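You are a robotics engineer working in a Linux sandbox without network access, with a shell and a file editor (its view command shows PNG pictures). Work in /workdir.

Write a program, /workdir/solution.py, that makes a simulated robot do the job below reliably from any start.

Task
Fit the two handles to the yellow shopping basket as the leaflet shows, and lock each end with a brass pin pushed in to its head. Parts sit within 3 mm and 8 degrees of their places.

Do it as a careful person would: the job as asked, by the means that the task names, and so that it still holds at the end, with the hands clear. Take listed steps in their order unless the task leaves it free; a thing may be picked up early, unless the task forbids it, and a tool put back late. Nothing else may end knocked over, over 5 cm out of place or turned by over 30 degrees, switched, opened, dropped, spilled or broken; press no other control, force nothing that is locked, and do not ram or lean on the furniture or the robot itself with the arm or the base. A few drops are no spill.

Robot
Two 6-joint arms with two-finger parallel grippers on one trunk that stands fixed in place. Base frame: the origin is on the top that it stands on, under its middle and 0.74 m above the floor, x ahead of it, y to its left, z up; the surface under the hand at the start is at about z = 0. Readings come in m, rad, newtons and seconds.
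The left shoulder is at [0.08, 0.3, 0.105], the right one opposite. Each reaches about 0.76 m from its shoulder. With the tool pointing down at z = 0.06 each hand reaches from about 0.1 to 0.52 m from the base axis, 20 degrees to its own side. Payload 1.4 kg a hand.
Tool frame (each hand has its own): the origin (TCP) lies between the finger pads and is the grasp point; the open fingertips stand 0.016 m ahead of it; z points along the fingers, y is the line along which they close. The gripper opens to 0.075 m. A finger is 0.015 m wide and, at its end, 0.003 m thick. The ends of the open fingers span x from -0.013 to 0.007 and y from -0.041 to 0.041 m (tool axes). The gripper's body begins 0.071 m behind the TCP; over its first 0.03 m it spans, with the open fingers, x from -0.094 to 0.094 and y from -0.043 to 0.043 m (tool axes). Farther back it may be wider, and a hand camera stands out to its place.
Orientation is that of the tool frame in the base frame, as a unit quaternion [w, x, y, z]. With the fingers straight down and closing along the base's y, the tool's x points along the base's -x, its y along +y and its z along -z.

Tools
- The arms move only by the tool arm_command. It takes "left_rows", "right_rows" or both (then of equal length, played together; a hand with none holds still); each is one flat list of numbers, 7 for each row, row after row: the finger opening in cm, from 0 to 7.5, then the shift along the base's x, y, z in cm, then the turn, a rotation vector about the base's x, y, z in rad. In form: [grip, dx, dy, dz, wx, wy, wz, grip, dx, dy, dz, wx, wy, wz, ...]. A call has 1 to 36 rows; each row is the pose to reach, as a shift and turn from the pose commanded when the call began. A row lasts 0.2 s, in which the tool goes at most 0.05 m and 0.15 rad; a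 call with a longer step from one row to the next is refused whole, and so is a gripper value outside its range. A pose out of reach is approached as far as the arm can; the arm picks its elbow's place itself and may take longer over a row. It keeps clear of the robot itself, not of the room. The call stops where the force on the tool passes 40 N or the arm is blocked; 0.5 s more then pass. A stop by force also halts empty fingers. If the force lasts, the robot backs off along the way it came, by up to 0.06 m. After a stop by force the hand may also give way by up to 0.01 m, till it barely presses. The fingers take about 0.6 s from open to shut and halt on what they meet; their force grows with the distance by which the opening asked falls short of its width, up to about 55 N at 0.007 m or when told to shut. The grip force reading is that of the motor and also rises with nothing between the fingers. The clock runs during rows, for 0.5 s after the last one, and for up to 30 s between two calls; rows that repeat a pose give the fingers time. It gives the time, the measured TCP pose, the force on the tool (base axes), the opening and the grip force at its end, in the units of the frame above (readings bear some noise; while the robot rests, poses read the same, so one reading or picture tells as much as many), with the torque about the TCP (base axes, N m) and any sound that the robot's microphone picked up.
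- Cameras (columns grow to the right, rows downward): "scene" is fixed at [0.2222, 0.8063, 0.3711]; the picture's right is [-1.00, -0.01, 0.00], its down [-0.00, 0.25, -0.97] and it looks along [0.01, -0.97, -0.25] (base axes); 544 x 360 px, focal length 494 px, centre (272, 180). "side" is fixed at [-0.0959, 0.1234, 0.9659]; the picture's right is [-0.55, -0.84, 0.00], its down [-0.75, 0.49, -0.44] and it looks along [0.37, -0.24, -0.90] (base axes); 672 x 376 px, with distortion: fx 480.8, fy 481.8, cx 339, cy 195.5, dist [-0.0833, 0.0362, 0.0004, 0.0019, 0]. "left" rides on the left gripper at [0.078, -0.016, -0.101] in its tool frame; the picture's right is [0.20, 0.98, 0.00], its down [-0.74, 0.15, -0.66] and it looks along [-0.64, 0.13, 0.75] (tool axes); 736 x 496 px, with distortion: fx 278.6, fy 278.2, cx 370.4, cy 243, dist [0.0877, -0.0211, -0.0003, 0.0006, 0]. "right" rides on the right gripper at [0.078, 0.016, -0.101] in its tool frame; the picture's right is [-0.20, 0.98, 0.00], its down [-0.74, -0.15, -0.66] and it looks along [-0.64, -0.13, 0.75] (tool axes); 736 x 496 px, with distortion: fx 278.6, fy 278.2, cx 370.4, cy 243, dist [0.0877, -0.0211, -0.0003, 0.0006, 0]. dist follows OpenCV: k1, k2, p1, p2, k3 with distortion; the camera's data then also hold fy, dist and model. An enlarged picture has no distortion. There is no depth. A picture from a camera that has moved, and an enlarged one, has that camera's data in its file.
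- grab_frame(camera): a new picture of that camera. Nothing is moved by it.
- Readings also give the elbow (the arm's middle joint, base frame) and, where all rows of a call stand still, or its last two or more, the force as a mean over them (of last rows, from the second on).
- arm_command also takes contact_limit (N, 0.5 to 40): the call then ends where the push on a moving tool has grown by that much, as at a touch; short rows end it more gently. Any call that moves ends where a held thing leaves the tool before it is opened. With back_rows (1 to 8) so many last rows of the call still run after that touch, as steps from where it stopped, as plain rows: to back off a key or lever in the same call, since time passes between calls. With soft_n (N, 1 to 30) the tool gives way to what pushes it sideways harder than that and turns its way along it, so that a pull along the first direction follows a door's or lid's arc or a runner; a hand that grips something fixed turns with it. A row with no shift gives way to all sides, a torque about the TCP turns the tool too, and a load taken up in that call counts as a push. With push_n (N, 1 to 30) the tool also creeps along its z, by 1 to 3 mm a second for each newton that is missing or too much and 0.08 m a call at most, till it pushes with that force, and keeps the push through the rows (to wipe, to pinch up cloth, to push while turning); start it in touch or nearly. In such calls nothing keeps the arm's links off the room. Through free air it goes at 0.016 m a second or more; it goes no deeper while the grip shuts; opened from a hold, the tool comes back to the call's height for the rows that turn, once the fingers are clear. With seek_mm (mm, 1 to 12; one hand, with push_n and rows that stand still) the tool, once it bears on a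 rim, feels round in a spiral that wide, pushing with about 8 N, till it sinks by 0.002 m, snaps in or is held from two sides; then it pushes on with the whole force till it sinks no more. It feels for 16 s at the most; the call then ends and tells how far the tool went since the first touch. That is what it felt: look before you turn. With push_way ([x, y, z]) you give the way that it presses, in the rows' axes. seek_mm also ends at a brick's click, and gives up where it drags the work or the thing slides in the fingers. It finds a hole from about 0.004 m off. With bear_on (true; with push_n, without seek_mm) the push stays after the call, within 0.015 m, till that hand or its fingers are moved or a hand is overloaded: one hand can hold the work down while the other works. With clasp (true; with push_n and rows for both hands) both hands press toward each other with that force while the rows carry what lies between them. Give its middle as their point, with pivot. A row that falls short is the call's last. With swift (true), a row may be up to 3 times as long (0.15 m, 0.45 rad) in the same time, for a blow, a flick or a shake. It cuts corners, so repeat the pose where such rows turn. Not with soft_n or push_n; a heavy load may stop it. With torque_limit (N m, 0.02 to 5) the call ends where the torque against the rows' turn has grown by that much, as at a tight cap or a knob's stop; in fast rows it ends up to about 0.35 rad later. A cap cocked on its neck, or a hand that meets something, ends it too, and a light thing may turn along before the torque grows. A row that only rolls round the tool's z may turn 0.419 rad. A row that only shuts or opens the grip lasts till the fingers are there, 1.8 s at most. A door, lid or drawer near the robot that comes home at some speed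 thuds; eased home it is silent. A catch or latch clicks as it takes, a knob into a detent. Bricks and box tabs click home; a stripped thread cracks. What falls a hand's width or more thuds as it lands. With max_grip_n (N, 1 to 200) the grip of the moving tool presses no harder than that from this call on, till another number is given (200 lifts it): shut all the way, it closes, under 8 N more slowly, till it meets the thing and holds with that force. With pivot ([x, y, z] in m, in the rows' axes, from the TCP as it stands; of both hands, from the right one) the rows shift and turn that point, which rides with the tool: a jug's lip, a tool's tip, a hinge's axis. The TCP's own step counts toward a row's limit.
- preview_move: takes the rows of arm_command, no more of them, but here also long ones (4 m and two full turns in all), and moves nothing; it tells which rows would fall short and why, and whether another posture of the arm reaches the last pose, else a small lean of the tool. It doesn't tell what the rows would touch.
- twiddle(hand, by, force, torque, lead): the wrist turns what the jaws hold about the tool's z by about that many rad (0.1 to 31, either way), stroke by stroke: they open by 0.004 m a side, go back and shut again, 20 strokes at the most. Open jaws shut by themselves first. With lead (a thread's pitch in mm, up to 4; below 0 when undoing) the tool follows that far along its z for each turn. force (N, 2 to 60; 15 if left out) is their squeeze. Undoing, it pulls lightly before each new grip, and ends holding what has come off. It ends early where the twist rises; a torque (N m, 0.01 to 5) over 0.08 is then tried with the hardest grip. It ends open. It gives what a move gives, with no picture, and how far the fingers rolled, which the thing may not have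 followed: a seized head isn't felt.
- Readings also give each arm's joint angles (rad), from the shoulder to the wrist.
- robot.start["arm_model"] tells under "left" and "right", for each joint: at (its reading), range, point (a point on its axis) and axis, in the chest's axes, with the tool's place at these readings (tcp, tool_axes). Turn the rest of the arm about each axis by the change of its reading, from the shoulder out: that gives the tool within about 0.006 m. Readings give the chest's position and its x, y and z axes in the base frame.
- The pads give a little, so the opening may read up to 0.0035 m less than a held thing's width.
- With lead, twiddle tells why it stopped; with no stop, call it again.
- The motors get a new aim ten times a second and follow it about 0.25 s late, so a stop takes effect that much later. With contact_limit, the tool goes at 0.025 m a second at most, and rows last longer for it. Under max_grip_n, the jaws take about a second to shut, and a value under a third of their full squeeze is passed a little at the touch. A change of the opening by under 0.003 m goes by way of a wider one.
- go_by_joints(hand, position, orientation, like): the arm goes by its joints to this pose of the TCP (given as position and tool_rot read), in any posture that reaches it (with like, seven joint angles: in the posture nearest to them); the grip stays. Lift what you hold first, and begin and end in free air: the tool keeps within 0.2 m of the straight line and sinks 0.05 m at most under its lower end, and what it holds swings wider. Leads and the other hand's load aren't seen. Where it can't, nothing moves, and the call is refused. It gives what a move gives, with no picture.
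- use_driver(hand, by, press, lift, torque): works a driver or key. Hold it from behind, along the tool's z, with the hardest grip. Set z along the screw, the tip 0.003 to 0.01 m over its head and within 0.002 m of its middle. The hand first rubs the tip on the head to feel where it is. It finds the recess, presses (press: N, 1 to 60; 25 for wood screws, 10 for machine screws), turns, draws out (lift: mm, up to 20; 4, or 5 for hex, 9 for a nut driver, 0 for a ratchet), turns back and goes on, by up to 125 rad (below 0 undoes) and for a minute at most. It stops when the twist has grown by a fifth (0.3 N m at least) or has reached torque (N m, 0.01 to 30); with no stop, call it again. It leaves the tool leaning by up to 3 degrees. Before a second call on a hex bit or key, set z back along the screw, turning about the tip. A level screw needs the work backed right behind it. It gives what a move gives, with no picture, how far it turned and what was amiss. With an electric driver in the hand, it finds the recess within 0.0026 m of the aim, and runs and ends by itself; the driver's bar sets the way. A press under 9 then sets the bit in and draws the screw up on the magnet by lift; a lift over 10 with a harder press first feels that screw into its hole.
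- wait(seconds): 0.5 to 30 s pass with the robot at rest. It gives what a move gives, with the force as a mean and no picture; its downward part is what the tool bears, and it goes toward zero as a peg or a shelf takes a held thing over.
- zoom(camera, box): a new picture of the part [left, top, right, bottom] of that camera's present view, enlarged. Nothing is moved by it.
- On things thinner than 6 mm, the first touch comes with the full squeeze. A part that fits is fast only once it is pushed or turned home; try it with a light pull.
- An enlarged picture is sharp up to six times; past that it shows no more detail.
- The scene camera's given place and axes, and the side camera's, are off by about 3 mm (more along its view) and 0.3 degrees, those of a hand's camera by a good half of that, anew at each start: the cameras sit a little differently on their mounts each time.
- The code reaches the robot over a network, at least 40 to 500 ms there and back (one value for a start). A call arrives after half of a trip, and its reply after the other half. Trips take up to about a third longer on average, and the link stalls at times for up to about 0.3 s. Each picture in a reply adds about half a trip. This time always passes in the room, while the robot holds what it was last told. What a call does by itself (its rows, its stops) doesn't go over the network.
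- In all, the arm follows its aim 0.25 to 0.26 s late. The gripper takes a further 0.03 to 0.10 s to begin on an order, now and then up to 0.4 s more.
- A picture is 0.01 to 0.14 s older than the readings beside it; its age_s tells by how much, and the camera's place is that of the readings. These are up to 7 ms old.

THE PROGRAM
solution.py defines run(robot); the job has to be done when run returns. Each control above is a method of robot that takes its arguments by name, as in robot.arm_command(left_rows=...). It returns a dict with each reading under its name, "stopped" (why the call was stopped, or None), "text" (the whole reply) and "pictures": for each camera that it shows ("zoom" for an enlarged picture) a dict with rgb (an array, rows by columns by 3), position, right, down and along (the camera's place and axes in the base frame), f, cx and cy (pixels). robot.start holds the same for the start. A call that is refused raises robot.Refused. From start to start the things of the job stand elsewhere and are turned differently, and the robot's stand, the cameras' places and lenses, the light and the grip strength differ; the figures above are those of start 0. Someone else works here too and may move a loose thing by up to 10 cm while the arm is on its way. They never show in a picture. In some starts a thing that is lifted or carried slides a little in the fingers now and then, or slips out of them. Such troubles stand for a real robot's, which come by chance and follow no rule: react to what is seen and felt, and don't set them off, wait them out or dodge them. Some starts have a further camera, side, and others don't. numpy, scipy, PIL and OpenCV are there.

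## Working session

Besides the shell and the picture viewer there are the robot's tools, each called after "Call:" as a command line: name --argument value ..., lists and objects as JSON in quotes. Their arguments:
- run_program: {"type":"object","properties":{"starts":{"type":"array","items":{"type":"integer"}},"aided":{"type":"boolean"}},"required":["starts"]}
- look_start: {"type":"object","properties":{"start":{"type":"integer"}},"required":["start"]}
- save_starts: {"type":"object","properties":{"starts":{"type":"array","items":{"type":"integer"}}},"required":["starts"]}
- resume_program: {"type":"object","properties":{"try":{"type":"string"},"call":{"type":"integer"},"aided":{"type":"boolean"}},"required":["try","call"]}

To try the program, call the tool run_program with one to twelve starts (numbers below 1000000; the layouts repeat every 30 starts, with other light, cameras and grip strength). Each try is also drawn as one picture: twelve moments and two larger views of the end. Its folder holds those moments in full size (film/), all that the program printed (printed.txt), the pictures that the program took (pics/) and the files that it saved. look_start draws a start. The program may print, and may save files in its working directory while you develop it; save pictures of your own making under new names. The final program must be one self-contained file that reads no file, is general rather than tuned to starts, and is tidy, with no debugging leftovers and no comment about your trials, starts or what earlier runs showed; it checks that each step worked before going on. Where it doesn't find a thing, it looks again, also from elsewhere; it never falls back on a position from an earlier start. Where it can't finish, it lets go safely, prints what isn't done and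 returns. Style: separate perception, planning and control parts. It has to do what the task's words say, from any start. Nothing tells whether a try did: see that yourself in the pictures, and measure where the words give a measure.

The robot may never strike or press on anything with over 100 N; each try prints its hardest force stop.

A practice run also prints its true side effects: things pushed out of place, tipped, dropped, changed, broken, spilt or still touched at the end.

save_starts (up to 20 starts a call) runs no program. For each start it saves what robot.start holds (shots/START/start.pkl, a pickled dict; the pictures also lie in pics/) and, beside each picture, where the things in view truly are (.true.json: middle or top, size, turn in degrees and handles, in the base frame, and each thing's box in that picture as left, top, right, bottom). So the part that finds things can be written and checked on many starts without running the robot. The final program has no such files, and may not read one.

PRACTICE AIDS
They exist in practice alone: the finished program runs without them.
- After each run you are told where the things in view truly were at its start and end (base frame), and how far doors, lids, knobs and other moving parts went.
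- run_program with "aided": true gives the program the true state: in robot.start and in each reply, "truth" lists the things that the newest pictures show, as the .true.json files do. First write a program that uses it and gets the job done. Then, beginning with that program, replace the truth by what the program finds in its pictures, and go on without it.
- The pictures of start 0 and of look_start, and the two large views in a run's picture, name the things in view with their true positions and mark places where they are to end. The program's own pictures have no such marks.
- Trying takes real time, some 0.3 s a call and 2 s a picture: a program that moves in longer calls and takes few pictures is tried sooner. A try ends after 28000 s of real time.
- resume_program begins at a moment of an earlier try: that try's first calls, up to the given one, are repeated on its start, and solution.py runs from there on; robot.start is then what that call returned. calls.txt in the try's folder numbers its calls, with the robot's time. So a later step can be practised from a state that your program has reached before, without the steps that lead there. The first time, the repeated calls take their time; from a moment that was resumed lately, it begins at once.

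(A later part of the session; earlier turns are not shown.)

View /workdir/tmp/a.png

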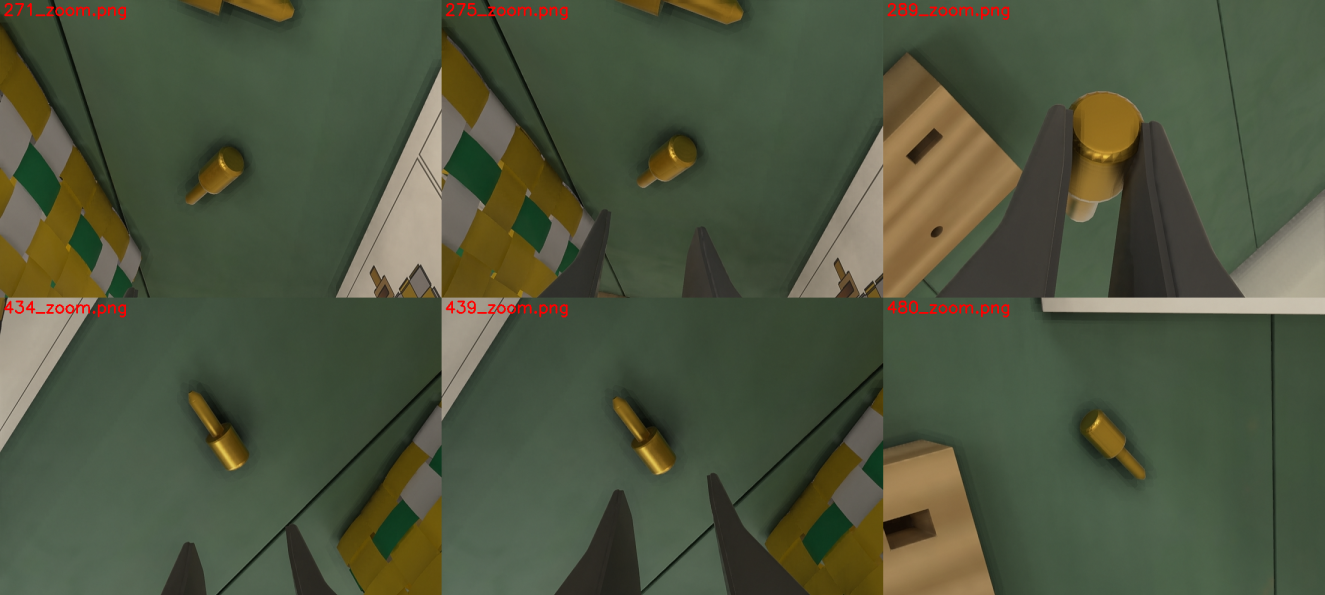

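View /workdir/tmp/s301.png

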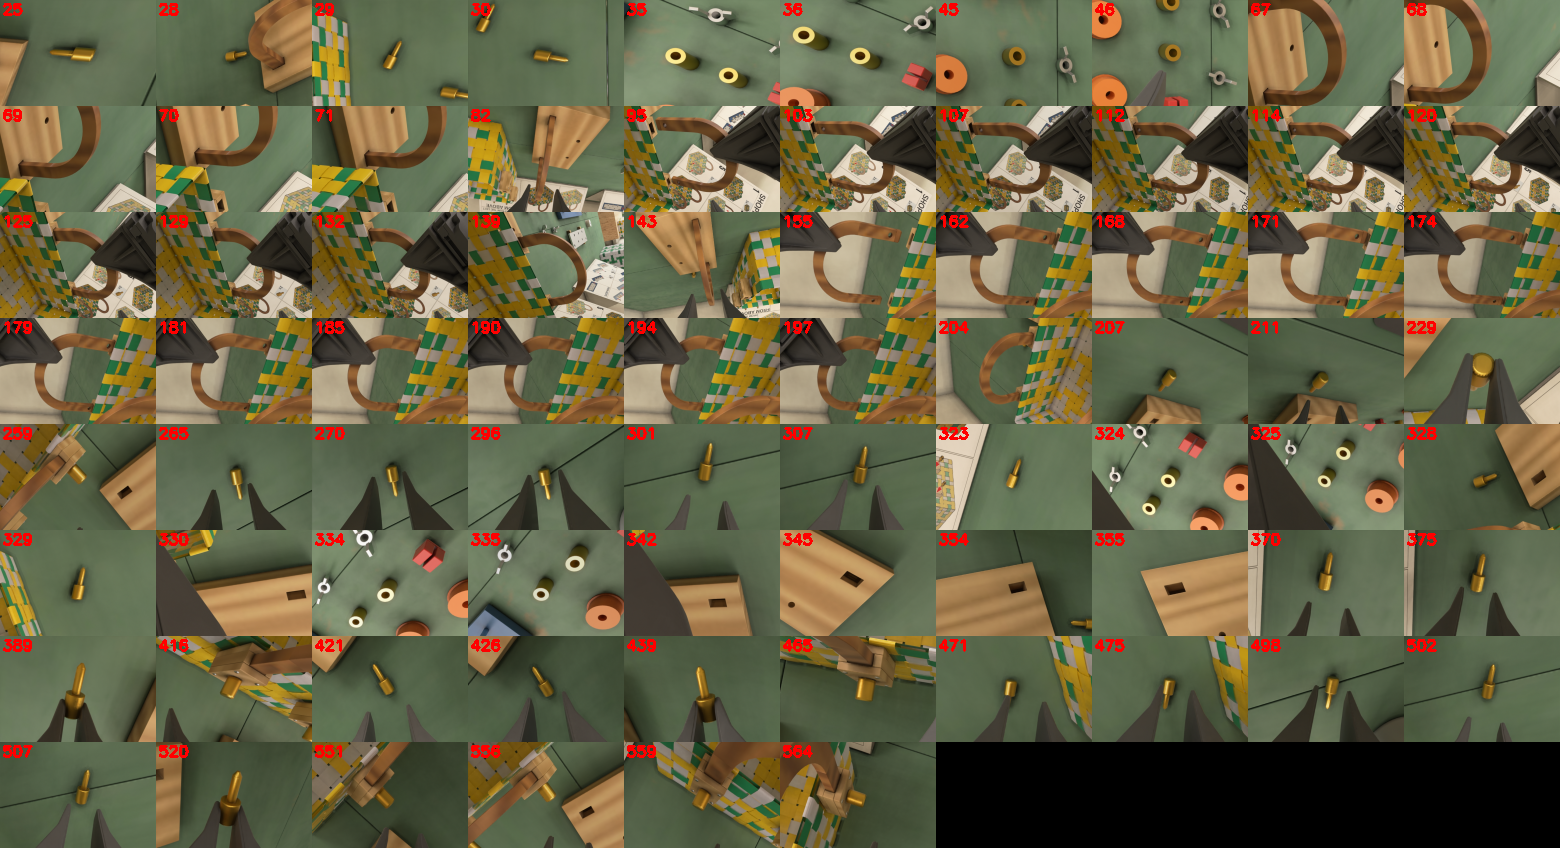

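View /workdir/tmp/s306.png

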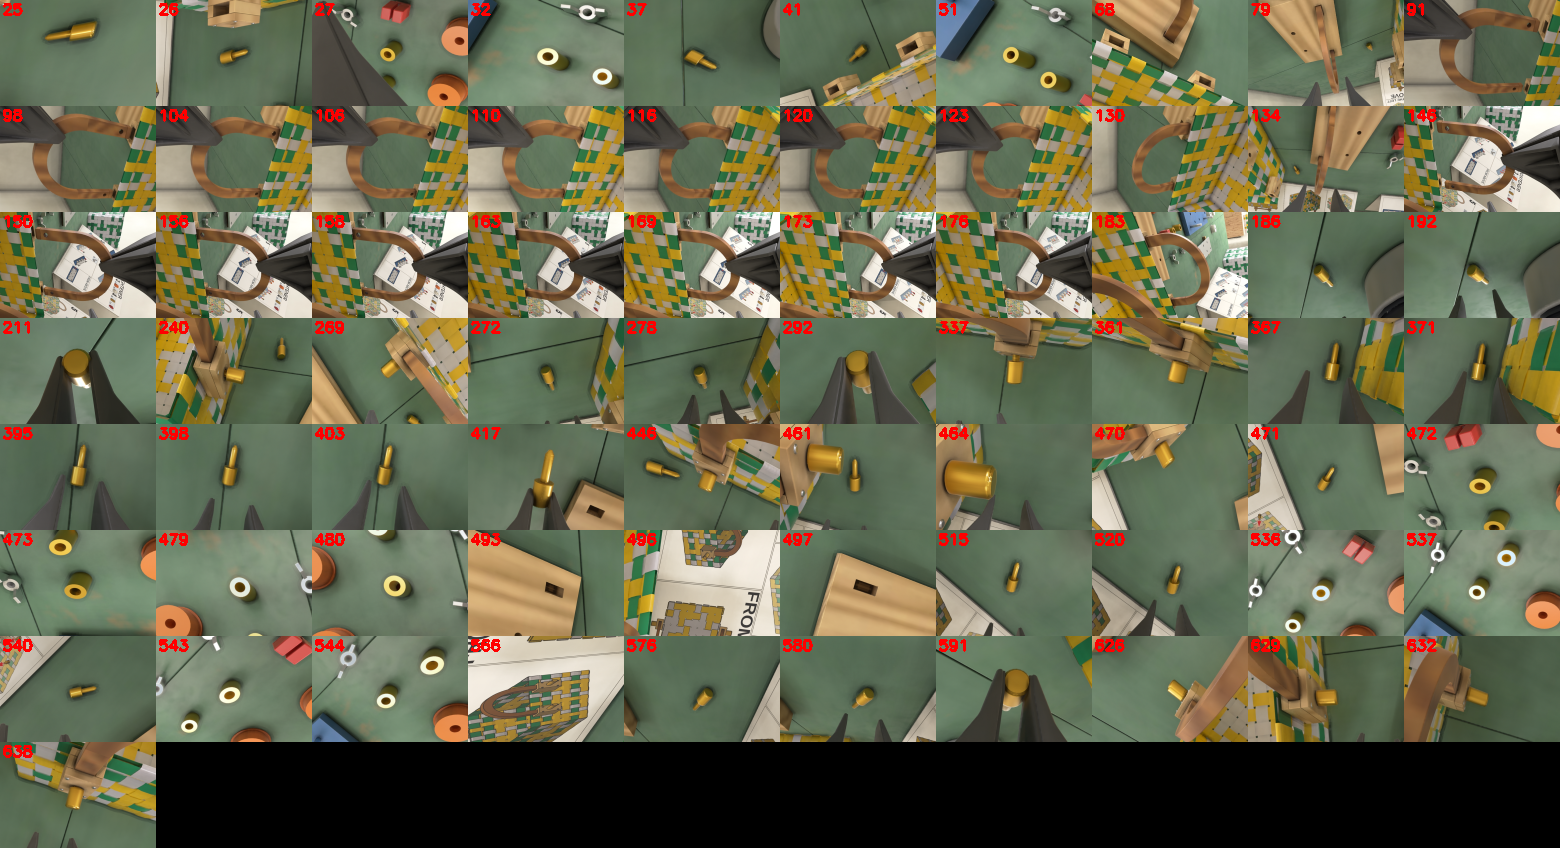

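View /workdir/tmp/s308.png

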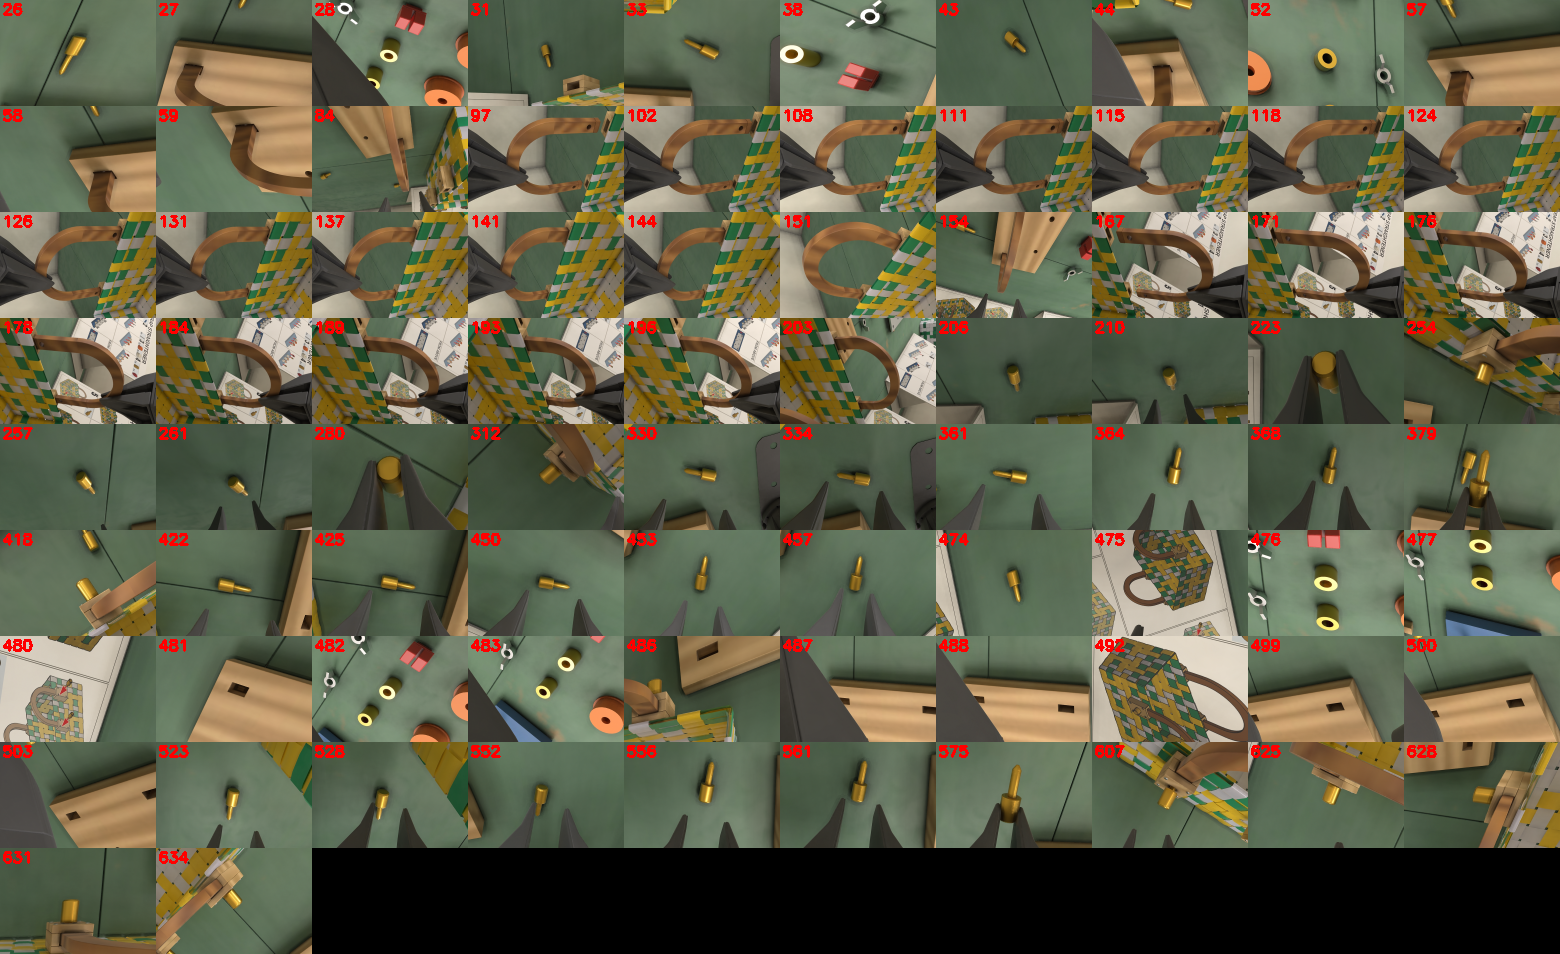

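```bash
cd /workdir && python - <<'E'
import glob,cv2,numpy as np
rows=[]
for s in (300,304,307,314,315):
    z=sorted(glob.glob(f'runs/039_start{s}/pics/*_zoom.png'),key=lambda f:int(f.split('/')[-1].split('_')[0]))[-5:]
    ims=[]
    for f in z:
        im=cv2.imread(f); h,w=im.shape[:2]; im=cv2.resize(im[h//8:-h//8,w//5:-w//5],(310,260),interpolation=cv2.INTER_AREA)
        cv2.putText(im,f'{s}:'+f.split('/')[-1][:3],(3,18),0,.6,(0,0,255),2); ims.append(im)
    rows.append(np.hstack(ims))
cv2.imwrite('tmp/a.png',np.vstack(rows))
E
grep -n "def grip" -A16 src/70_arm.py; cmp solution.py runs/039_start315/solution.py && echo same
```

```text
201:    def grip(self, opening, force=FIRM):
202-        self.opening = float(np.clip(opening, 0, OPEN))
203-        self.read(self.robot.arm_command(**self.rows(np.eye(4), [np.eye(4)]), max_grip_n=force))
204-
205-    def picture(self):
206-        return self._picture(self.robot.grab_frame(camera=self.name)["pictures"][self.name], self.camera)
207-
208-    def zoom(self, whole, points, margin=8):
209-        """An enlarged picture of the points; whole is a plain picture taken from here."""
210-        pixels = whole.pixels(points)
211-        size = np.array([whole.width, whole.height], float)
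212-        low, high = np.clip(pixels.min(0) - margin, 0, size), np.clip(pixels.max(0) + margin, 0, size)
213-        half = size / 2 * np.clip(((high - low) / size).max(), 1 / 6, 0.9)
214-        middle = np.clip((low + high) / 2, half, size - half)
215-        box = [int(round(value)) for value in (*(middle - half), *(middle + half))]
216-        return self._picture(self.robot.zoom(camera=self.name, box=box)["pictures"]["zoom"], whole.camera).among(whole.hiding)
217-
same
```

View /workdir/tmp/a.png

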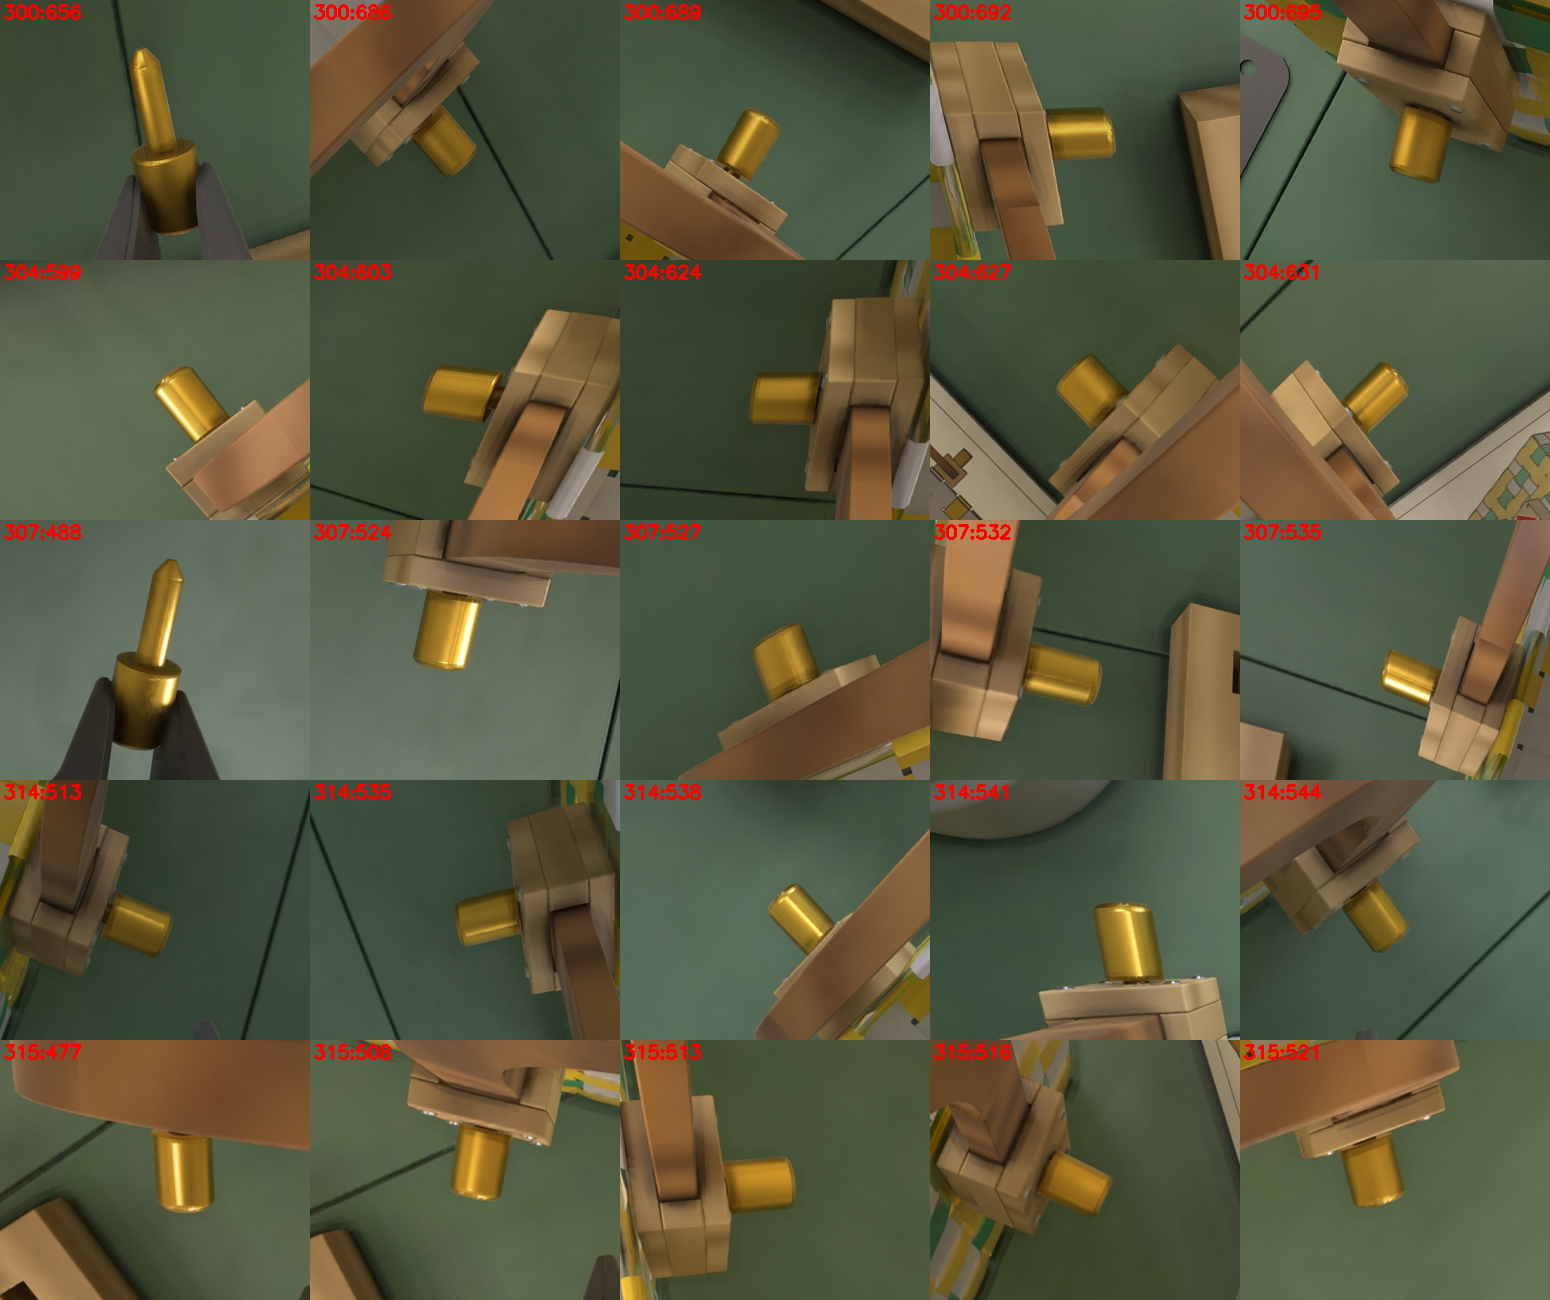

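View /workdir/runs/039_start304/film.png

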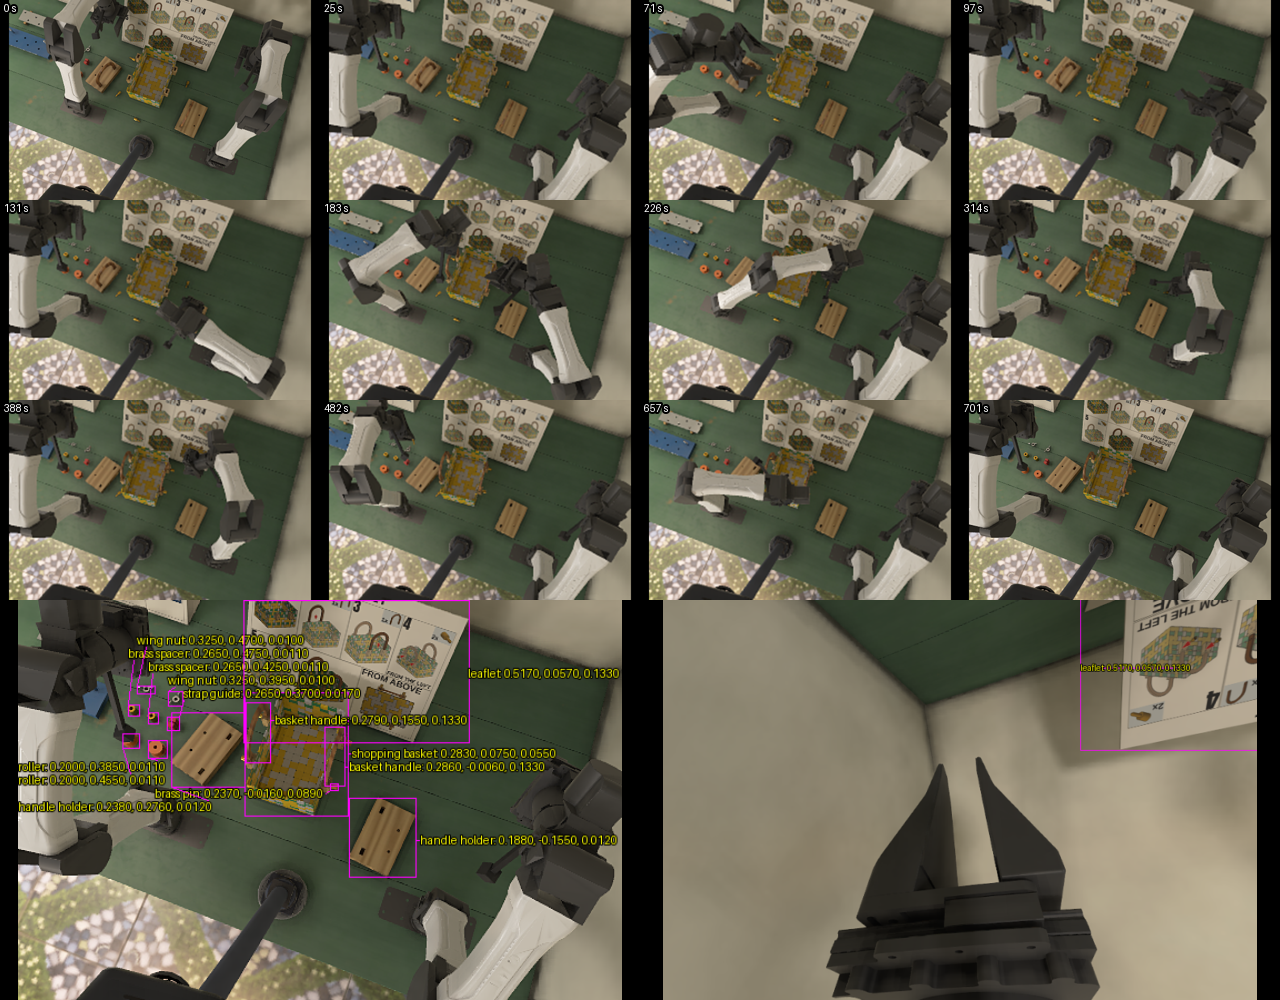

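Call:
run_program --starts '[310,311,312,313,316,317,318,319,320]'

```text
start 310: the program ran to its end; ended at 878 s after 583 calls; force stops 0; side effects: none; picture: runs/040_start310/film.png
truly, at the start (base frame, m): shopping basket middle [0.197, -0.026, 0.055], turned 4.0 degrees; basket handle middle [0.26, 0.135, 0.065], turned -90.0 degrees; brass pin middle [0.361, 0.285, 0.006], turned 13.0 degrees; basket handle middle [0.236, -0.25, 0.065], turned -87.0 degrees; brass pin middle [0.199, -0.186, 0.006], turned 89.0 degrees; brass pin middle [0.302, -0.335, 0.005], turned 98.0 degrees; wing nut middle [0.325, 0.295, 0.01], turned -20.0 degrees; wing nut middle [0.325, 0.37, 0.01], turned -70.0 degrees; strap guide middle [0.265, 0.27, 0.017], turned -90.0 degrees; brass spacer middle [0.265, 0.325, 0.011], turned -90.0 degrees; brass spacer middle [0.265, 0.375, 0.011], turned -90.0 degrees; handle holder middle [0.238, -0.275, 0.012], turned -87.0 degrees; handle holder middle [0.26, 0.16, 0.012], turned -90.0 degrees; roller middle [0.2, 0.285, 0.011], turned -90.0 degrees; roller middle [0.2, 0.355, 0.011], turned -90.0 degrees; cover plate middle [0.376, 0.56, 0.017], turned -90.0 degrees
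truly, at the end (base frame, m): shopping basket middle [0.204, -0.019, 0.055], turned 2.0 degrees; basket handle middle [0.285, -0.017, 0.133], turned -179.0 degrees; brass pin middle [0.117, -0.071, 0.089], turned -92.0 degrees; basket handle middle [0.123, -0.022, 0.133], turned 2.0 degrees; brass pin middle [0.294, -0.066, 0.089], turned 95.0 degrees; brass pin middle [0.114, 0.028, 0.089], turned 81.0 degrees; strap guide middle [0.265, 0.27, 0.017], turned -90.0 degrees; brass spacer middle [0.265, 0.325, 0.011], turned -90.0 degrees; brass spacer middle [0.265, 0.375, 0.011], turned -90.0 degrees; wing nut middle [0.325, 0.295, 0.01], turned -23.0 degrees; handle holder middle [0.237, -0.275, 0.012], turned -87.0 degrees; wing nut middle [0.325, 0.37, 0.01], turned -70.0 degrees; roller middle [0.2, 0.355, 0.011], turned -90.0 degrees; roller middle [0.2, 0.285, 0.011], turned -90.0 degrees; handle holder middle [0.26, 0.16, 0.012], turned -90.0 degrees; cover plate middle [0.376, 0.56, 0.017], turned -90.0 degrees
Trouble: a pin is no longer where it was.
Both handles are fitted and locked.

start 311: the program ran to its end; ended at 867 s after 680 calls; force stops 0; side effects: none; picture: runs/040_start311/film.png
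truly, at the start (base frame, m): shopping basket middle [0.223, -0.03, 0.055], turned -116.0 degrees; basket handle middle [0.26, 0.135, 0.065], turned -90.0 degrees; brass pin middle [0.143, 0.204, 0.006], turned -120.0 degrees; brass pin middle [0.456, 0.138, 0.006], turned 45.0 degrees; basket handle middle [0.23, -0.204, 0.065], turned -84.0 degrees; brass pin middle [0.355, -0.215, 0.006], turned -119.0 degrees; brass pin middle [0.336, -0.342, 0.006], turned 121.0 degrees; wing nut middle [0.325, 0.295, 0.01], turned -20.0 degrees; wing nut middle [0.325, 0.37, 0.01], turned -70.0 degrees; strap guide middle [0.265, 0.27, 0.017], turned -90.0 degrees; brass spacer middle [0.265, 0.325, 0.011], turned -90.0 degrees; brass spacer middle [0.265, 0.375, 0.011], turned -90.0 degrees; handle holder middle [0.233, -0.229, 0.012], turned -84.0 degrees; handle holder middle [0.26, 0.16, 0.012], turned -90.0 degrees; leaflet middle [0.534, -0.12, 0.133], turned -95.0 degrees; roller middle [0.2, 0.285, 0.011], turned -90.0 degrees
truly, at the end (base frame, m): shopping basket middle [0.226, -0.038, 0.055], turned -89.0 degrees; basket handle middle [0.224, 0.043, 0.133], turned -89.0 degrees; brass pin middle [0.178, -0.127, 0.089], turned 1.0 degrees; basket handle middle [0.227, -0.118, 0.133], turned -89.0 degrees; brass pin middle [0.278, -0.125, 0.089], turned 2.0 degrees; brass pin middle [0.174, 0.05, 0.089], turned 180.0 degrees; strap guide middle [0.265, 0.27, 0.017], turned -90.0 degrees; brass spacer middle [0.265, 0.325, 0.011], turned -90.0 degrees; brass spacer middle [0.265, 0.375, 0.011], turned -90.0 degrees; wing nut middle [0.325, 0.295, 0.01], turned -20.0 degrees; wing nut middle [0.325, 0.37, 0.01], turned -70.0 degrees; roller middle [0.2, 0.355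, 0.011], turned -90.0 degrees; roller middle [0.2, 0.285, 0.011], turned -90.0 degrees; handle holder middle [0.233, -0.229, 0.012], turned -84.0 degrees; handle holder middle [0.26, 0.16, 0.012], turned -90.0 degrees; cover plate middle [0.376, 0.56, 0.017], turned -90.0 degrees
Trouble: a pin is not in its hole.
Both handles are fitted and locked.

start 312: the program ran to its end; ended at 703 s after 478 calls; force stops 0; side effects: none; picture: runs/040_start312/film.png
truly, at the start (base frame, m): shopping basket middle [0.272, -0.024, 0.055], turned -83.0 degrees; basket handle middle [0.353, 0.168, 0.065], turned -96.0 degrees; brass pin middle [0.104, 0.002, 0.006], turned -180.0 degrees; brass pin middle [0.374, 0.142, 0.022], turned 174.0 degrees; basket handle middle [0.263, -0.223, 0.065], turned -93.0 degrees; brass pin middle [0.321, -0.16, 0.006], turned -134.0 degrees; brass pin middle [0.245, -0.34, 0.006], turned 48.0 degrees; wing nut middle [0.325, 0.295, 0.01], turned -20.0 degrees; wing nut middle [0.325, 0.37, 0.01], turned -70.0 degrees; handle holder middle [0.356, 0.192, 0.012], turned -96.0 degrees; strap guide middle [0.265, 0.27, 0.017], turned -90.0 degrees; brass spacer middle [0.265, 0.325, 0.011], turned -90.0 degrees; handle holder middle [0.261, -0.248, 0.012], turned -93.0 degrees; brass spacer middle [0.265, 0.375, 0.011], turned -90.0 degrees; roller middle [0.2, 0.285, 0.011], turned -90.0 degrees; roller middle [0.2, 0.355, 0.011], turned -90.0 degrees
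truly, at the end (base frame, m): shopping basket middle [0.274, -0.026, 0.055], turned -81.0 degrees; basket handle middle [0.261, 0.053, 0.133], turned -81.0 degrees; brass pin middle [0.238, -0.121, 0.089], turned 10.0 degrees; brass pin middle [0.31, 0.069, 0.089], turned 6.0 degrees; basket handle middle [0.286, -0.106, 0.133], turned -81.0 degrees; brass pin middle [0.211, 0.053, 0.089], turned 9.0 degrees; brass pin middle [0.337, -0.106, 0.089], turned 9.0 degrees; strap guide middle [0.265, 0.27, 0.017], turned -90.0 degrees; brass spacer middle [0.265, 0.325, 0.011], turned -90.0 degrees; brass spacer middle [0.265, 0.375, 0.011], turned -90.0 degrees; roller middle [0.2, 0.355, 0.011], turned -90.0 degrees; wing nut middle [0.325, 0.37, 0.01], turned -70.0 degrees; wing nut middle [0.325, 0.295, 0.01], turned -20.0 degrees; roller middle [0.2, 0.285, 0.011], turned -90.0 degrees; handle holder middle [0.261, -0.248, 0.012], turned -93.0 degrees; handle holder middle [0.356, 0.192, 0.012], turned -95.0 degrees
Trouble: a pin is no longer where it was.
Both handles are fitted and locked.

start 313: the program ran to its end; ended at 634 s after 527 calls; force stops 0; side effects: none; picture: runs/040_start313/film.png
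truly, at the start (base frame, m): shopping basket middle [0.325, -0.06, 0.055], turned -60.0 degrees; basket handle middle [0.26, 0.135, 0.065], turned -90.0 degrees; brass pin middle [0.312, 0.231, 0.006], turned 69.0 degrees; brass pin middle [0.352, 0.15, 0.006], turned -160.0 degrees; basket handle middle [0.233, -0.248, 0.065], turned -74.0 degrees; brass pin middle [0.143, -0.115, 0.006], turned -45.0 degrees; brass pin middle [0.439, -0.265, 0.006], turned 50.0 degrees; wing nut middle [0.325, 0.295, 0.01], turned -20.0 degrees; wing nut middle [0.325, 0.37, 0.01], turned -70.0 degrees; strap guide middle [0.265, 0.27, 0.017], turned -90.0 degrees; brass spacer middle [0.265, 0.325, 0.011], turned -90.0 degrees; brass spacer middle [0.265, 0.375, 0.011], turned -90.0 degrees; handle holder middle [0.24, -0.272, 0.012], turned -74.0 degrees; handle holder middle [0.26, 0.16, 0.012], turned -90.0 degrees; roller middle [0.2, 0.285, 0.011], turned -90.0 degrees; roller middle [0.2, 0.355, 0.011], turned -90.0 degrees
truly, at the end (base frame, m): shopping basket middle [0.313, -0.046, 0.055], turned -52.0 degrees; basket handle middle [0.263, 0.018, 0.133], turned -52.0 degrees; brass pin middle [0.298, 0.055, 0.089], turned 99.0 degrees; brass pin middle [0.219, -0.007, 0.089], turned -139.0 degrees; basket handle middle [0.362, -0.109, 0.133], turned -52.0 degrees; brass pin middle [0.407, -0.086, 0.089], turned 38.0 degrees; handle holder middle [0.239, -0.272, 0.012], turned -74.0 degrees; strap guide middle [0.265, 0.27, 0.017], turned -90.0 degrees; brass spacer middle [0.265, 0.325, 0.011], turned -90.0 degrees; brass spacer middle [0.265, 0.375, 0.011], turned -90.0 degrees; roller middle [0.2, 0.355, 0.011], turned -90.0 degrees; wing nut middle [0.325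, 0.37, 0.01], turned -70.0 degrees; wing nut middle [0.325, 0.295, 0.01], turned -20.0 degrees; roller middle [0.2, 0.285, 0.011], turned -90.0 degrees; handle holder middle [0.258, 0.16, 0.012], turned -90.0 degrees; straightener base middle [0.26, 0.572, 0.03], turned -90.0 degrees
Trouble: a pin is no longer where it was.
Both handles are fitted and locked.

start 316: the program ran to its end; ended at 549 s after 450 calls; force stops 0; side effects: none; picture: runs/040_start316/film.png
truly, at the start (base frame, m): shopping basket middle [0.206, -0.044, 0.055], turned -83.0 degrees; basket handle middle [0.165, 0.112, 0.065], turned -87.0 degrees; brass pin middle [0.284, 0.212, 0.006], turned -15.0 degrees; brass pin middle [0.281, 0.117, 0.006], turned -133.0 degrees; basket handle middle [0.188, -0.21, 0.065], turned -91.0 degrees; brass pin middle [0.204, -0.33, 0.006], turned 75.0 degrees; brass pin middle [0.339, -0.282, 0.006], turned -93.0 degrees; wing nut middle [0.325, 0.295, 0.01], turned -20.0 degrees; wing nut middle [0.325, 0.37, 0.01], turned -70.0 degrees; strap guide middle [0.265, 0.27, 0.017], turned -90.0 degrees; brass spacer middle [0.265, 0.325, 0.011], turned -90.0 degrees; brass spacer middle [0.265, 0.375, 0.011], turned -90.0 degrees; leaflet middle [0.5, -0.117, 0.133], turned -90.0 degrees; roller middle [0.2, 0.285, 0.011], turned -90.0 degrees; roller middle [0.2, 0.355, 0.011], turned -90.0 degrees; handle holder middle [0.188, -0.235, 0.012], turned -91.0 degrees
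truly, at the end (base frame, m): shopping basket middle [0.191, -0.013, 0.055], turned -77.0 degrees; basket handle middle [0.173, 0.066, 0.133], turned -77.0 degrees; brass pin middle [0.26, -0.088, 0.089], turned 13.0 degrees; brass pin middle [0.22, 0.085, 0.089], turned -166.0 degrees; basket handle middle [0.209, -0.091, 0.133], turned -77.0 degrees; brass pin middle [0.123, 0.064, 0.089], turned -167.0 degrees; brass pin middle [0.162, -0.11, 0.089], turned 12.0 degrees; strap guide middle [0.265, 0.27, 0.017], turned -90.0 degrees; brass spacer middle [0.265, 0.325, 0.011], turned -90.0 degrees; brass spacer middle [0.265, 0.375, 0.011], turned -90.0 degrees; wing nut middle [0.325, 0.295, 0.01], turned -20.0 degrees; wing nut middle [0.325, 0.37, 0.01], turned -70.0 degrees; roller middle [0.2, 0.355, 0.011], turned -90.0 degrees; roller middle [0.2, 0.285, 0.011], turned -90.0 degrees; handle holder middle [0.188, -0.235, 0.012], turned -91.0 degrees; handle holder middle [0.164, 0.137, 0.012], turned -87.0 degrees
Both handles are fitted and locked.

start 317: the program ran to its end; ended at 593 s after 465 calls; force stops 0; side effects: none; picture: runs/040_start317/film.png
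truly, at the start (base frame, m): shopping basket middle [0.21, -0.066, 0.055], turned 88.0 degrees; basket handle middle [0.202, 0.1, 0.065], turned -83.0 degrees; brass pin middle [0.151, 0.225, 0.006], turned 83.0 degrees; brass pin middle [0.36, -0.063, 0.006], turned 58.0 degrees; basket handle middle [0.26, -0.215, 0.065], turned -90.0 degrees; brass pin middle [0.254, -0.34, 0.006], turned -49.0 degrees; brass pin middle [0.372, -0.191, 0.006], turned -21.0 degrees; wing nut middle [0.325, 0.295, 0.01], turned -20.0 degrees; wing nut middle [0.325, 0.37, 0.01], turned -70.0 degrees; strap guide middle [0.265, 0.27, 0.017], turned -90.0 degrees; brass spacer middle [0.265, 0.325, 0.011], turned -90.0 degrees; brass spacer middle [0.265, 0.375, 0.011], turned -90.0 degrees; leaflet middle [0.512, -0.152, 0.133], turned -91.0 degrees; handle holder middle [0.26, -0.24, 0.012], turned -90.0 degrees; roller middle [0.2, 0.285, 0.011], turned -90.0 degrees; roller middle [0.2, 0.355, 0.011], turned -90.0 degrees
truly, at the end (base frame, m): shopping basket middle [0.195, -0.052, 0.055], turned 97.0 degrees; basket handle middle [0.186, 0.028, 0.133], turned -83.0 degrees; brass pin middle [0.235, 0.041, 0.089], turned -174.0 degrees; brass pin middle [0.135, 0.029, 0.089], turned -172.0 degrees; basket handle middle [0.205, -0.132, 0.133], turned -83.0 degrees; brass pin middle [0.256, -0.134, 0.089], turned 7.0 degrees; strap guide middle [0.265, 0.27, 0.017], turned -90.0 degrees; brass spacer middle [0.265, 0.325, 0.011], turned -90.0 degrees; brass spacer middle [0.265, 0.375, 0.011], turned -90.0 degrees; roller middle [0.2, 0.355, 0.011], turned -90.0 degrees; handle holder middle [0.26, -0.24, 0.012], turned -90.0 degrees; wing nut middle [0.325, 0.37, 0.01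], turned -70.0 degrees; roller middle [0.2, 0.285, 0.011], turned -90.0 degrees; wing nut middle [0.325, 0.295, 0.01], turned -20.0 degrees; leaflet middle [0.512, -0.152, 0.133], turned -91.0 degrees; handle holder middle [0.199, 0.125, 0.012], turned -83.0 degrees
Both handles are fitted and locked.

start 318: the program ran to its end; ended at 1418 s after 1046 calls; force stops 0; side effects: none; picture: runs/040_start318/film.png
truly, at the start (base frame, m): shopping basket middle [0.285, 0.009, 0.055], turned -93.0 degrees; basket handle middle [0.228, 0.159, 0.065], turned -87.0 degrees; brass pin middle [0.067, 0.159, 0.006], turned 116.0 degrees; brass pin middle [0.11, 0.22, 0.006], turned -23.0 degrees; basket handle middle [0.226, -0.194, 0.065], turned -107.0 degrees; brass pin middle [0.085, -0.015, 0.006], turned 124.0 degrees; brass pin middle [0.346, -0.229, 0.006], turned -157.0 degrees; wing nut middle [0.275, 0.345, 0.01], turned -20.0 degrees; wing nut middle [0.275, 0.42, 0.01], turned -70.0 degrees; strap guide middle [0.215, 0.32, 0.017], turned -90.0 degrees; brass spacer middle [0.215, 0.375, 0.011], turned -90.0 degrees; handle holder middle [0.219, -0.218, 0.012], turned -107.0 degrees; handle holder middle [0.227, 0.184, 0.012], turned -87.0 degrees; brass spacer middle [0.215, 0.425, 0.011], turned -90.0 degrees; roller middle [0.15, 0.335, 0.011], turned -90.0 degrees; roller middle [0.15, 0.405, 0.011], turned -90.0 degrees
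truly, at the end (base frame, m): shopping basket middle [0.307, 0.017, 0.055], turned -95.0 degrees; basket handle middle [0.314, 0.098, 0.133], turned -95.0 degrees; brass pin middle [-0.005, 0.177, 0.006], turned -68.0 degrees; brass pin middle [0.364, 0.101, 0.089], turned 177.0 degrees; basket handle middle [0.3, -0.063, 0.133], turned -95.0 degrees; brass pin middle [0.249, -0.068, 0.089], turned -3.0 degrees; brass pin middle [0.265, 0.11, 0.089], turned 180.0 degrees; strap guide middle [0.215, 0.32, 0.017], turned -90.0 degrees; wing nut middle [0.275, 0.345, 0.01], turned -20.0 degrees; brass spacer middle [0.215, 0.375, 0.011], turned -90.0 degrees; wing nut middle [0.275, 0.42, 0.01], turned -70.0 degrees; brass spacer middle [0.215, 0.425, 0.011], turned -90.0 degrees; handle holder middle [0.218, -0.218, 0.012], turned -107.0 degrees; roller middle [0.15, 0.335, 0.011], turned -90.0 degrees; roller middle [0.15, 0.405, 0.011], turned -90.0 degrees; handle holder middle [0.227, 0.184, 0.012], turned -87.0 degrees
Trouble: a pin is no longer where it was.
Trouble: a pin was not found.
Trouble: a pin was not found.
Trouble: a pin was not found.
Trouble: a pin was not found.
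Trouble: a pin was not found.
Trouble: a pin was not found.
Trouble: a pin was not found.
Trouble: a pin was not found.
Trouble: a pin was not found.
Trouble: a pin was not found.
Trouble: a pin was not found.
Trouble: a pin was not found.
Not done: 0 of 2 handles and 1 of 4 pins.

start 319: the program ran to its end; ended at 815 s after 492 calls; force stops 0; side effects: none; picture: runs/040_start319/film.png
truly, at the start (base frame, m): shopping basket middle [0.255, 0.007, 0.055], turned -61.0 degrees; basket handle middle [0.26, 0.185, 0.065], turned -90.0 degrees; brass pin middle [0.058, 0.139, 0.006], turned -148.0 degrees; brass pin middle [0.392, 0.19, 0.006], turned -14.0 degrees; basket handle middle [0.26, -0.165, 0.065], turned -90.0 degrees; brass pin middle [0.105, -0.156, 0.006], turned -42.0 degrees; brass pin middle [0.436, -0.233, 0.006], turned 85.0 degrees; wing nut middle [0.325, 0.345, 0.01], turned -20.0 degrees; strap guide middle [0.265, 0.32, 0.017], turned -90.0 degrees; wing nut middle [0.325, 0.42, 0.01], turned -70.0 degrees; brass spacer middle [0.265, 0.375, 0.011], turned -90.0 degrees; handle holder middle [0.26, 0.21, 0.012], turned -90.0 degrees; handle holder middle [0.26, -0.19, 0.012], turned -90.0 degrees; brass spacer middle [0.265, 0.425, 0.011], turned -90.0 degrees; roller middle [0.2, 0.335, 0.011], turned -90.0 degrees; roller middle [0.2, 0.405, 0.011], turned -90.0 degrees
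truly, at the end (base frame, m): shopping basket middle [0.263, 0.003, 0.055], turned -85.0 degrees; basket handle middle [0.257, 0.084, 0.133], turned -85.0 degrees; brass pin middle [0.206, 0.087, 0.089], turned -174.0 degrees; brass pin middle [0.221, -0.089, 0.089], turned 2.0 degrees; basket handle middle [0.27, -0.077, 0.133], turned -85.0 degrees; brass pin middle [0.305, 0.096, 0.089], turned -175.0 degrees; strap guide middle [0.265, 0.32, 0.017], turned -90.0 degrees; brass spacer middle [0.265, 0.375, 0.011], turned -90.0 degrees; wing nut middle [0.325, 0.345, 0.01], turned -20.0 degrees; roller middle [0.2, 0.335, 0.011], turned -90.0 degrees; brass spacer middle [0.265, 0.425, 0.011], turned -90.0 degrees; handle holder middle [0.26, 0.21, 0.012], turned -90.0 degrees; wing nut middle [0.325, 0.42, 0.01], turned -70.0 degrees; roller middle [0.2, 0.405, 0.011], turned -90.0 degrees; handle holder middle [0.26, -0.19, 0.012], turned -90.0 degrees; cover plate middle [0.376, 0.61, 0.017], turned -90.0 degrees
Both handles are fitted and locked.

start 320: the program ran to its end; ended at 946 s after 573 calls; force stops 0; side effects: none; picture: runs/040_start320/film.png
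truly, at the start (base frame, m): shopping basket middle [0.273, 0.016, 0.055], turned 88.0 degrees; basket handle middle [0.324, 0.153, 0.065], turned -88.0 degrees; brass pin middle [0.19, 0.223, 0.006], turned 41.0 degrees; brass pin middle [0.374, 0.314, 0.006], turned -119.0 degrees; basket handle middle [0.26, -0.115, 0.065], turned -90.0 degrees; brass pin middle [0.081, -0.158, 0.006], turned 71.0 degrees; brass pin middle [0.297, -0.247, 0.006], turned 106.0 degrees; wing nut middle [0.325, 0.395, 0.01], turned -20.0 degrees; handle holder middle [0.323, 0.178, 0.012], turned -88.0 degrees; strap guide middle [0.265, 0.37, 0.017], turned -90.0 degrees; brass spacer middle [0.265, 0.425, 0.011], turned -90.0 degrees; wing nut middle [0.325, 0.47, 0.01], turned -70.0 degrees; leaflet middle [0.552, 0.138, 0.133], turned -79.0 degrees; handle holder middle [0.26, -0.14, 0.012], turned -90.0 degrees; roller middle [0.2, 0.385, 0.011], turned -90.0 degrees; brass spacer middle [0.265, 0.475, 0.011], turned -90.0 degrees
truly, at the end (base frame, m): shopping basket middle [0.275, 0.016, 0.055], turned 83.0 degrees; basket handle middle [0.286, 0.096, 0.133], turned -97.0 degrees; brass pin middle [0.215, -0.066, 0.089], turned -8.0 degrees; brass pin middle [0.314, -0.078, 0.089], turned 172.0 degrees; basket handle middle [0.265, -0.064, 0.133], turned -97.0 degrees; brass pin middle [0.336, 0.097, 0.089], turned 173.0 degrees; brass pin middle [0.237, 0.11, 0.089], turned 175.0 degrees; strap guide middle [0.265, 0.37, 0.017], turned -90.0 degrees; roller middle [0.2, 0.385, 0.011], turned -90.0 degrees; brass spacer middle [0.265, 0.425, 0.011], turned -90.0 degrees; wing nut middle [0.325, 0.395, 0.01], turned -20.0 degrees; roller middle [0.2, 0.455, 0.011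], turned -90.0 degrees; brass spacer middle [0.265, 0.475, 0.011], turned -90.0 degrees; wing nut middle [0.325, 0.47, 0.01], turned -70.0 degrees; handle holder middle [0.323, 0.178, 0.012], turned -89.0 degrees; handle holder middle [0.26, -0.141, 0.012], turned -90.0 degrees
Trouble: the right arm was stopped: stopped in row 19 (right hand): the held thing left the tool; the commanded pose is now the measured one.
Both handles are fitted and locked.
```

```bash
cd /workdir; for s in 233 160 146 136; do echo $s; grep -a " head " runs/038_start$s/trace.txt | tail -4 | cut -c1-75; done; grep -n "HOME_WITHIN\b" src/*.py | head -3; grep -n "def standing_out" -A10 src/*.py
```

```text
233
597 684s head 1.00 51 [-0.8 -0.3 -0.5  0.  -3.9 -0.3] eye [ 0.0009 -0.0427 
600 687s head 1.00 51 [-1.9 -1.6 -0.7 -0.  -4.3  1.9] eye [-0.0015 -0.0183 
603 691s head 1.00 51 [-1.8 -0.5 -0.7 -0.  -4.6  1.5] eye [ 0.0129 -0.0777 
631 718s head 0.98 50 [-0.3 -0.6 -0.2 -0.1 -4.2  3.7] eye [-0.0311  0.0887 
160
621 699s head 0.96 65 [-0.8 -0.  -0.5  0.  -2.  -0.6] eye [-0.0122  0.0741 
625 707s head 0.97 66 [-0.9 -0.3 -0.6 -0.  -2.4  0.2] eye [-0.016  -0.0155 
628 710s head 1.00 51 [-0.6  0.5 -0.2  0.  -3.3 -0.6] eye [ 0.0044 -0.0308 
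632 720s head 0.96 47 [-0.5  0.3 -0.5  0.  -3.  -0.9] eye [0.0199 0.02   0.
146
527 876s head 0.98 52 [-0.5  1.2 -0.5  0.1 -3.8 -3.1] eye [ 0.0032 -0.0862 
531 884s head 1.00 51 [-0.7 -0.7 -0.6 -0.  -3.4  1.4] eye [-0.0001  0.0454 
534 889s head 1.00 51 [-2.2  0.4 -0.6 -0.  -2.2  0.3] eye [-0.028  -0.0499 
556 917s head 1.00 51 [-0.3  0.9 -0.3  0.1 -3.8 -2.9] eye [ 0.0074 -0.0694 
136
544 653s head 0.67 37 [-0.1 -0.5 -0.3 -0.  -3.1  0. ] eye [-0.0453  0.0889 
547 657s head 0.98 50 [-0.4  0.8 -0.2  0.  -3.  -2.3] eye [ 0.0132 -0.0802 
550 661s head 0.98 50 [-0.5 -0.8 -0.6 -0.  -3.6  1.5] eye [ 0.0147 -0.0736 
553 664s head 0.98 50 [-0.6  0.8 -0.5  0.  -3.5 -1.7] eye [ 0.0122 -0.0677 
src/62_plans.py:11:PAST_MOUTH, SAFE_IN_HOLE, IN_LEG, HOME_WITHIN = 13.5 * MM, 11 * MM, 8 * MM, 1.5 * MM
src/90_job.py:66:        if out < HOME_WITHIN + 0.4 * MM * min(self.pressed.count(socket), 3):
src/58_scene.py:17:def standing_out(home, pin):
src/58_scene.py-18-    return (home - pin)[:3, 3] @ home[:3, 0]
src/58_scene.py-19-
src/58_scene.py-20-
src/58_scene.py-21-LEG_ENDS = np.array([-SOCKET_X * EX, SOCKET_X * EX])
src/58_scene.py-22-SOCKETS = list(itertools.product((-1, 1), (-1, 1)))
src/58_scene.py-23-# Before the first look: the most room that the things on the table may take.
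src/58_scene.py-24-UNSEEN = [box_between(np.eye(4), (0.07, -0.5, 0), (0.6, 0.5, 0.125)), wall_box(-0.47),
src/58_scene.py-25-          box_between(pose((0.39, 0, 0), turn(LEAFLET_LEAN * EY)), (0, -0.8, 0), (0.2, 0.8, LEAFLET_SLOPE))]
src/58_scene.py-26-
src/58_scene.py-27-
```

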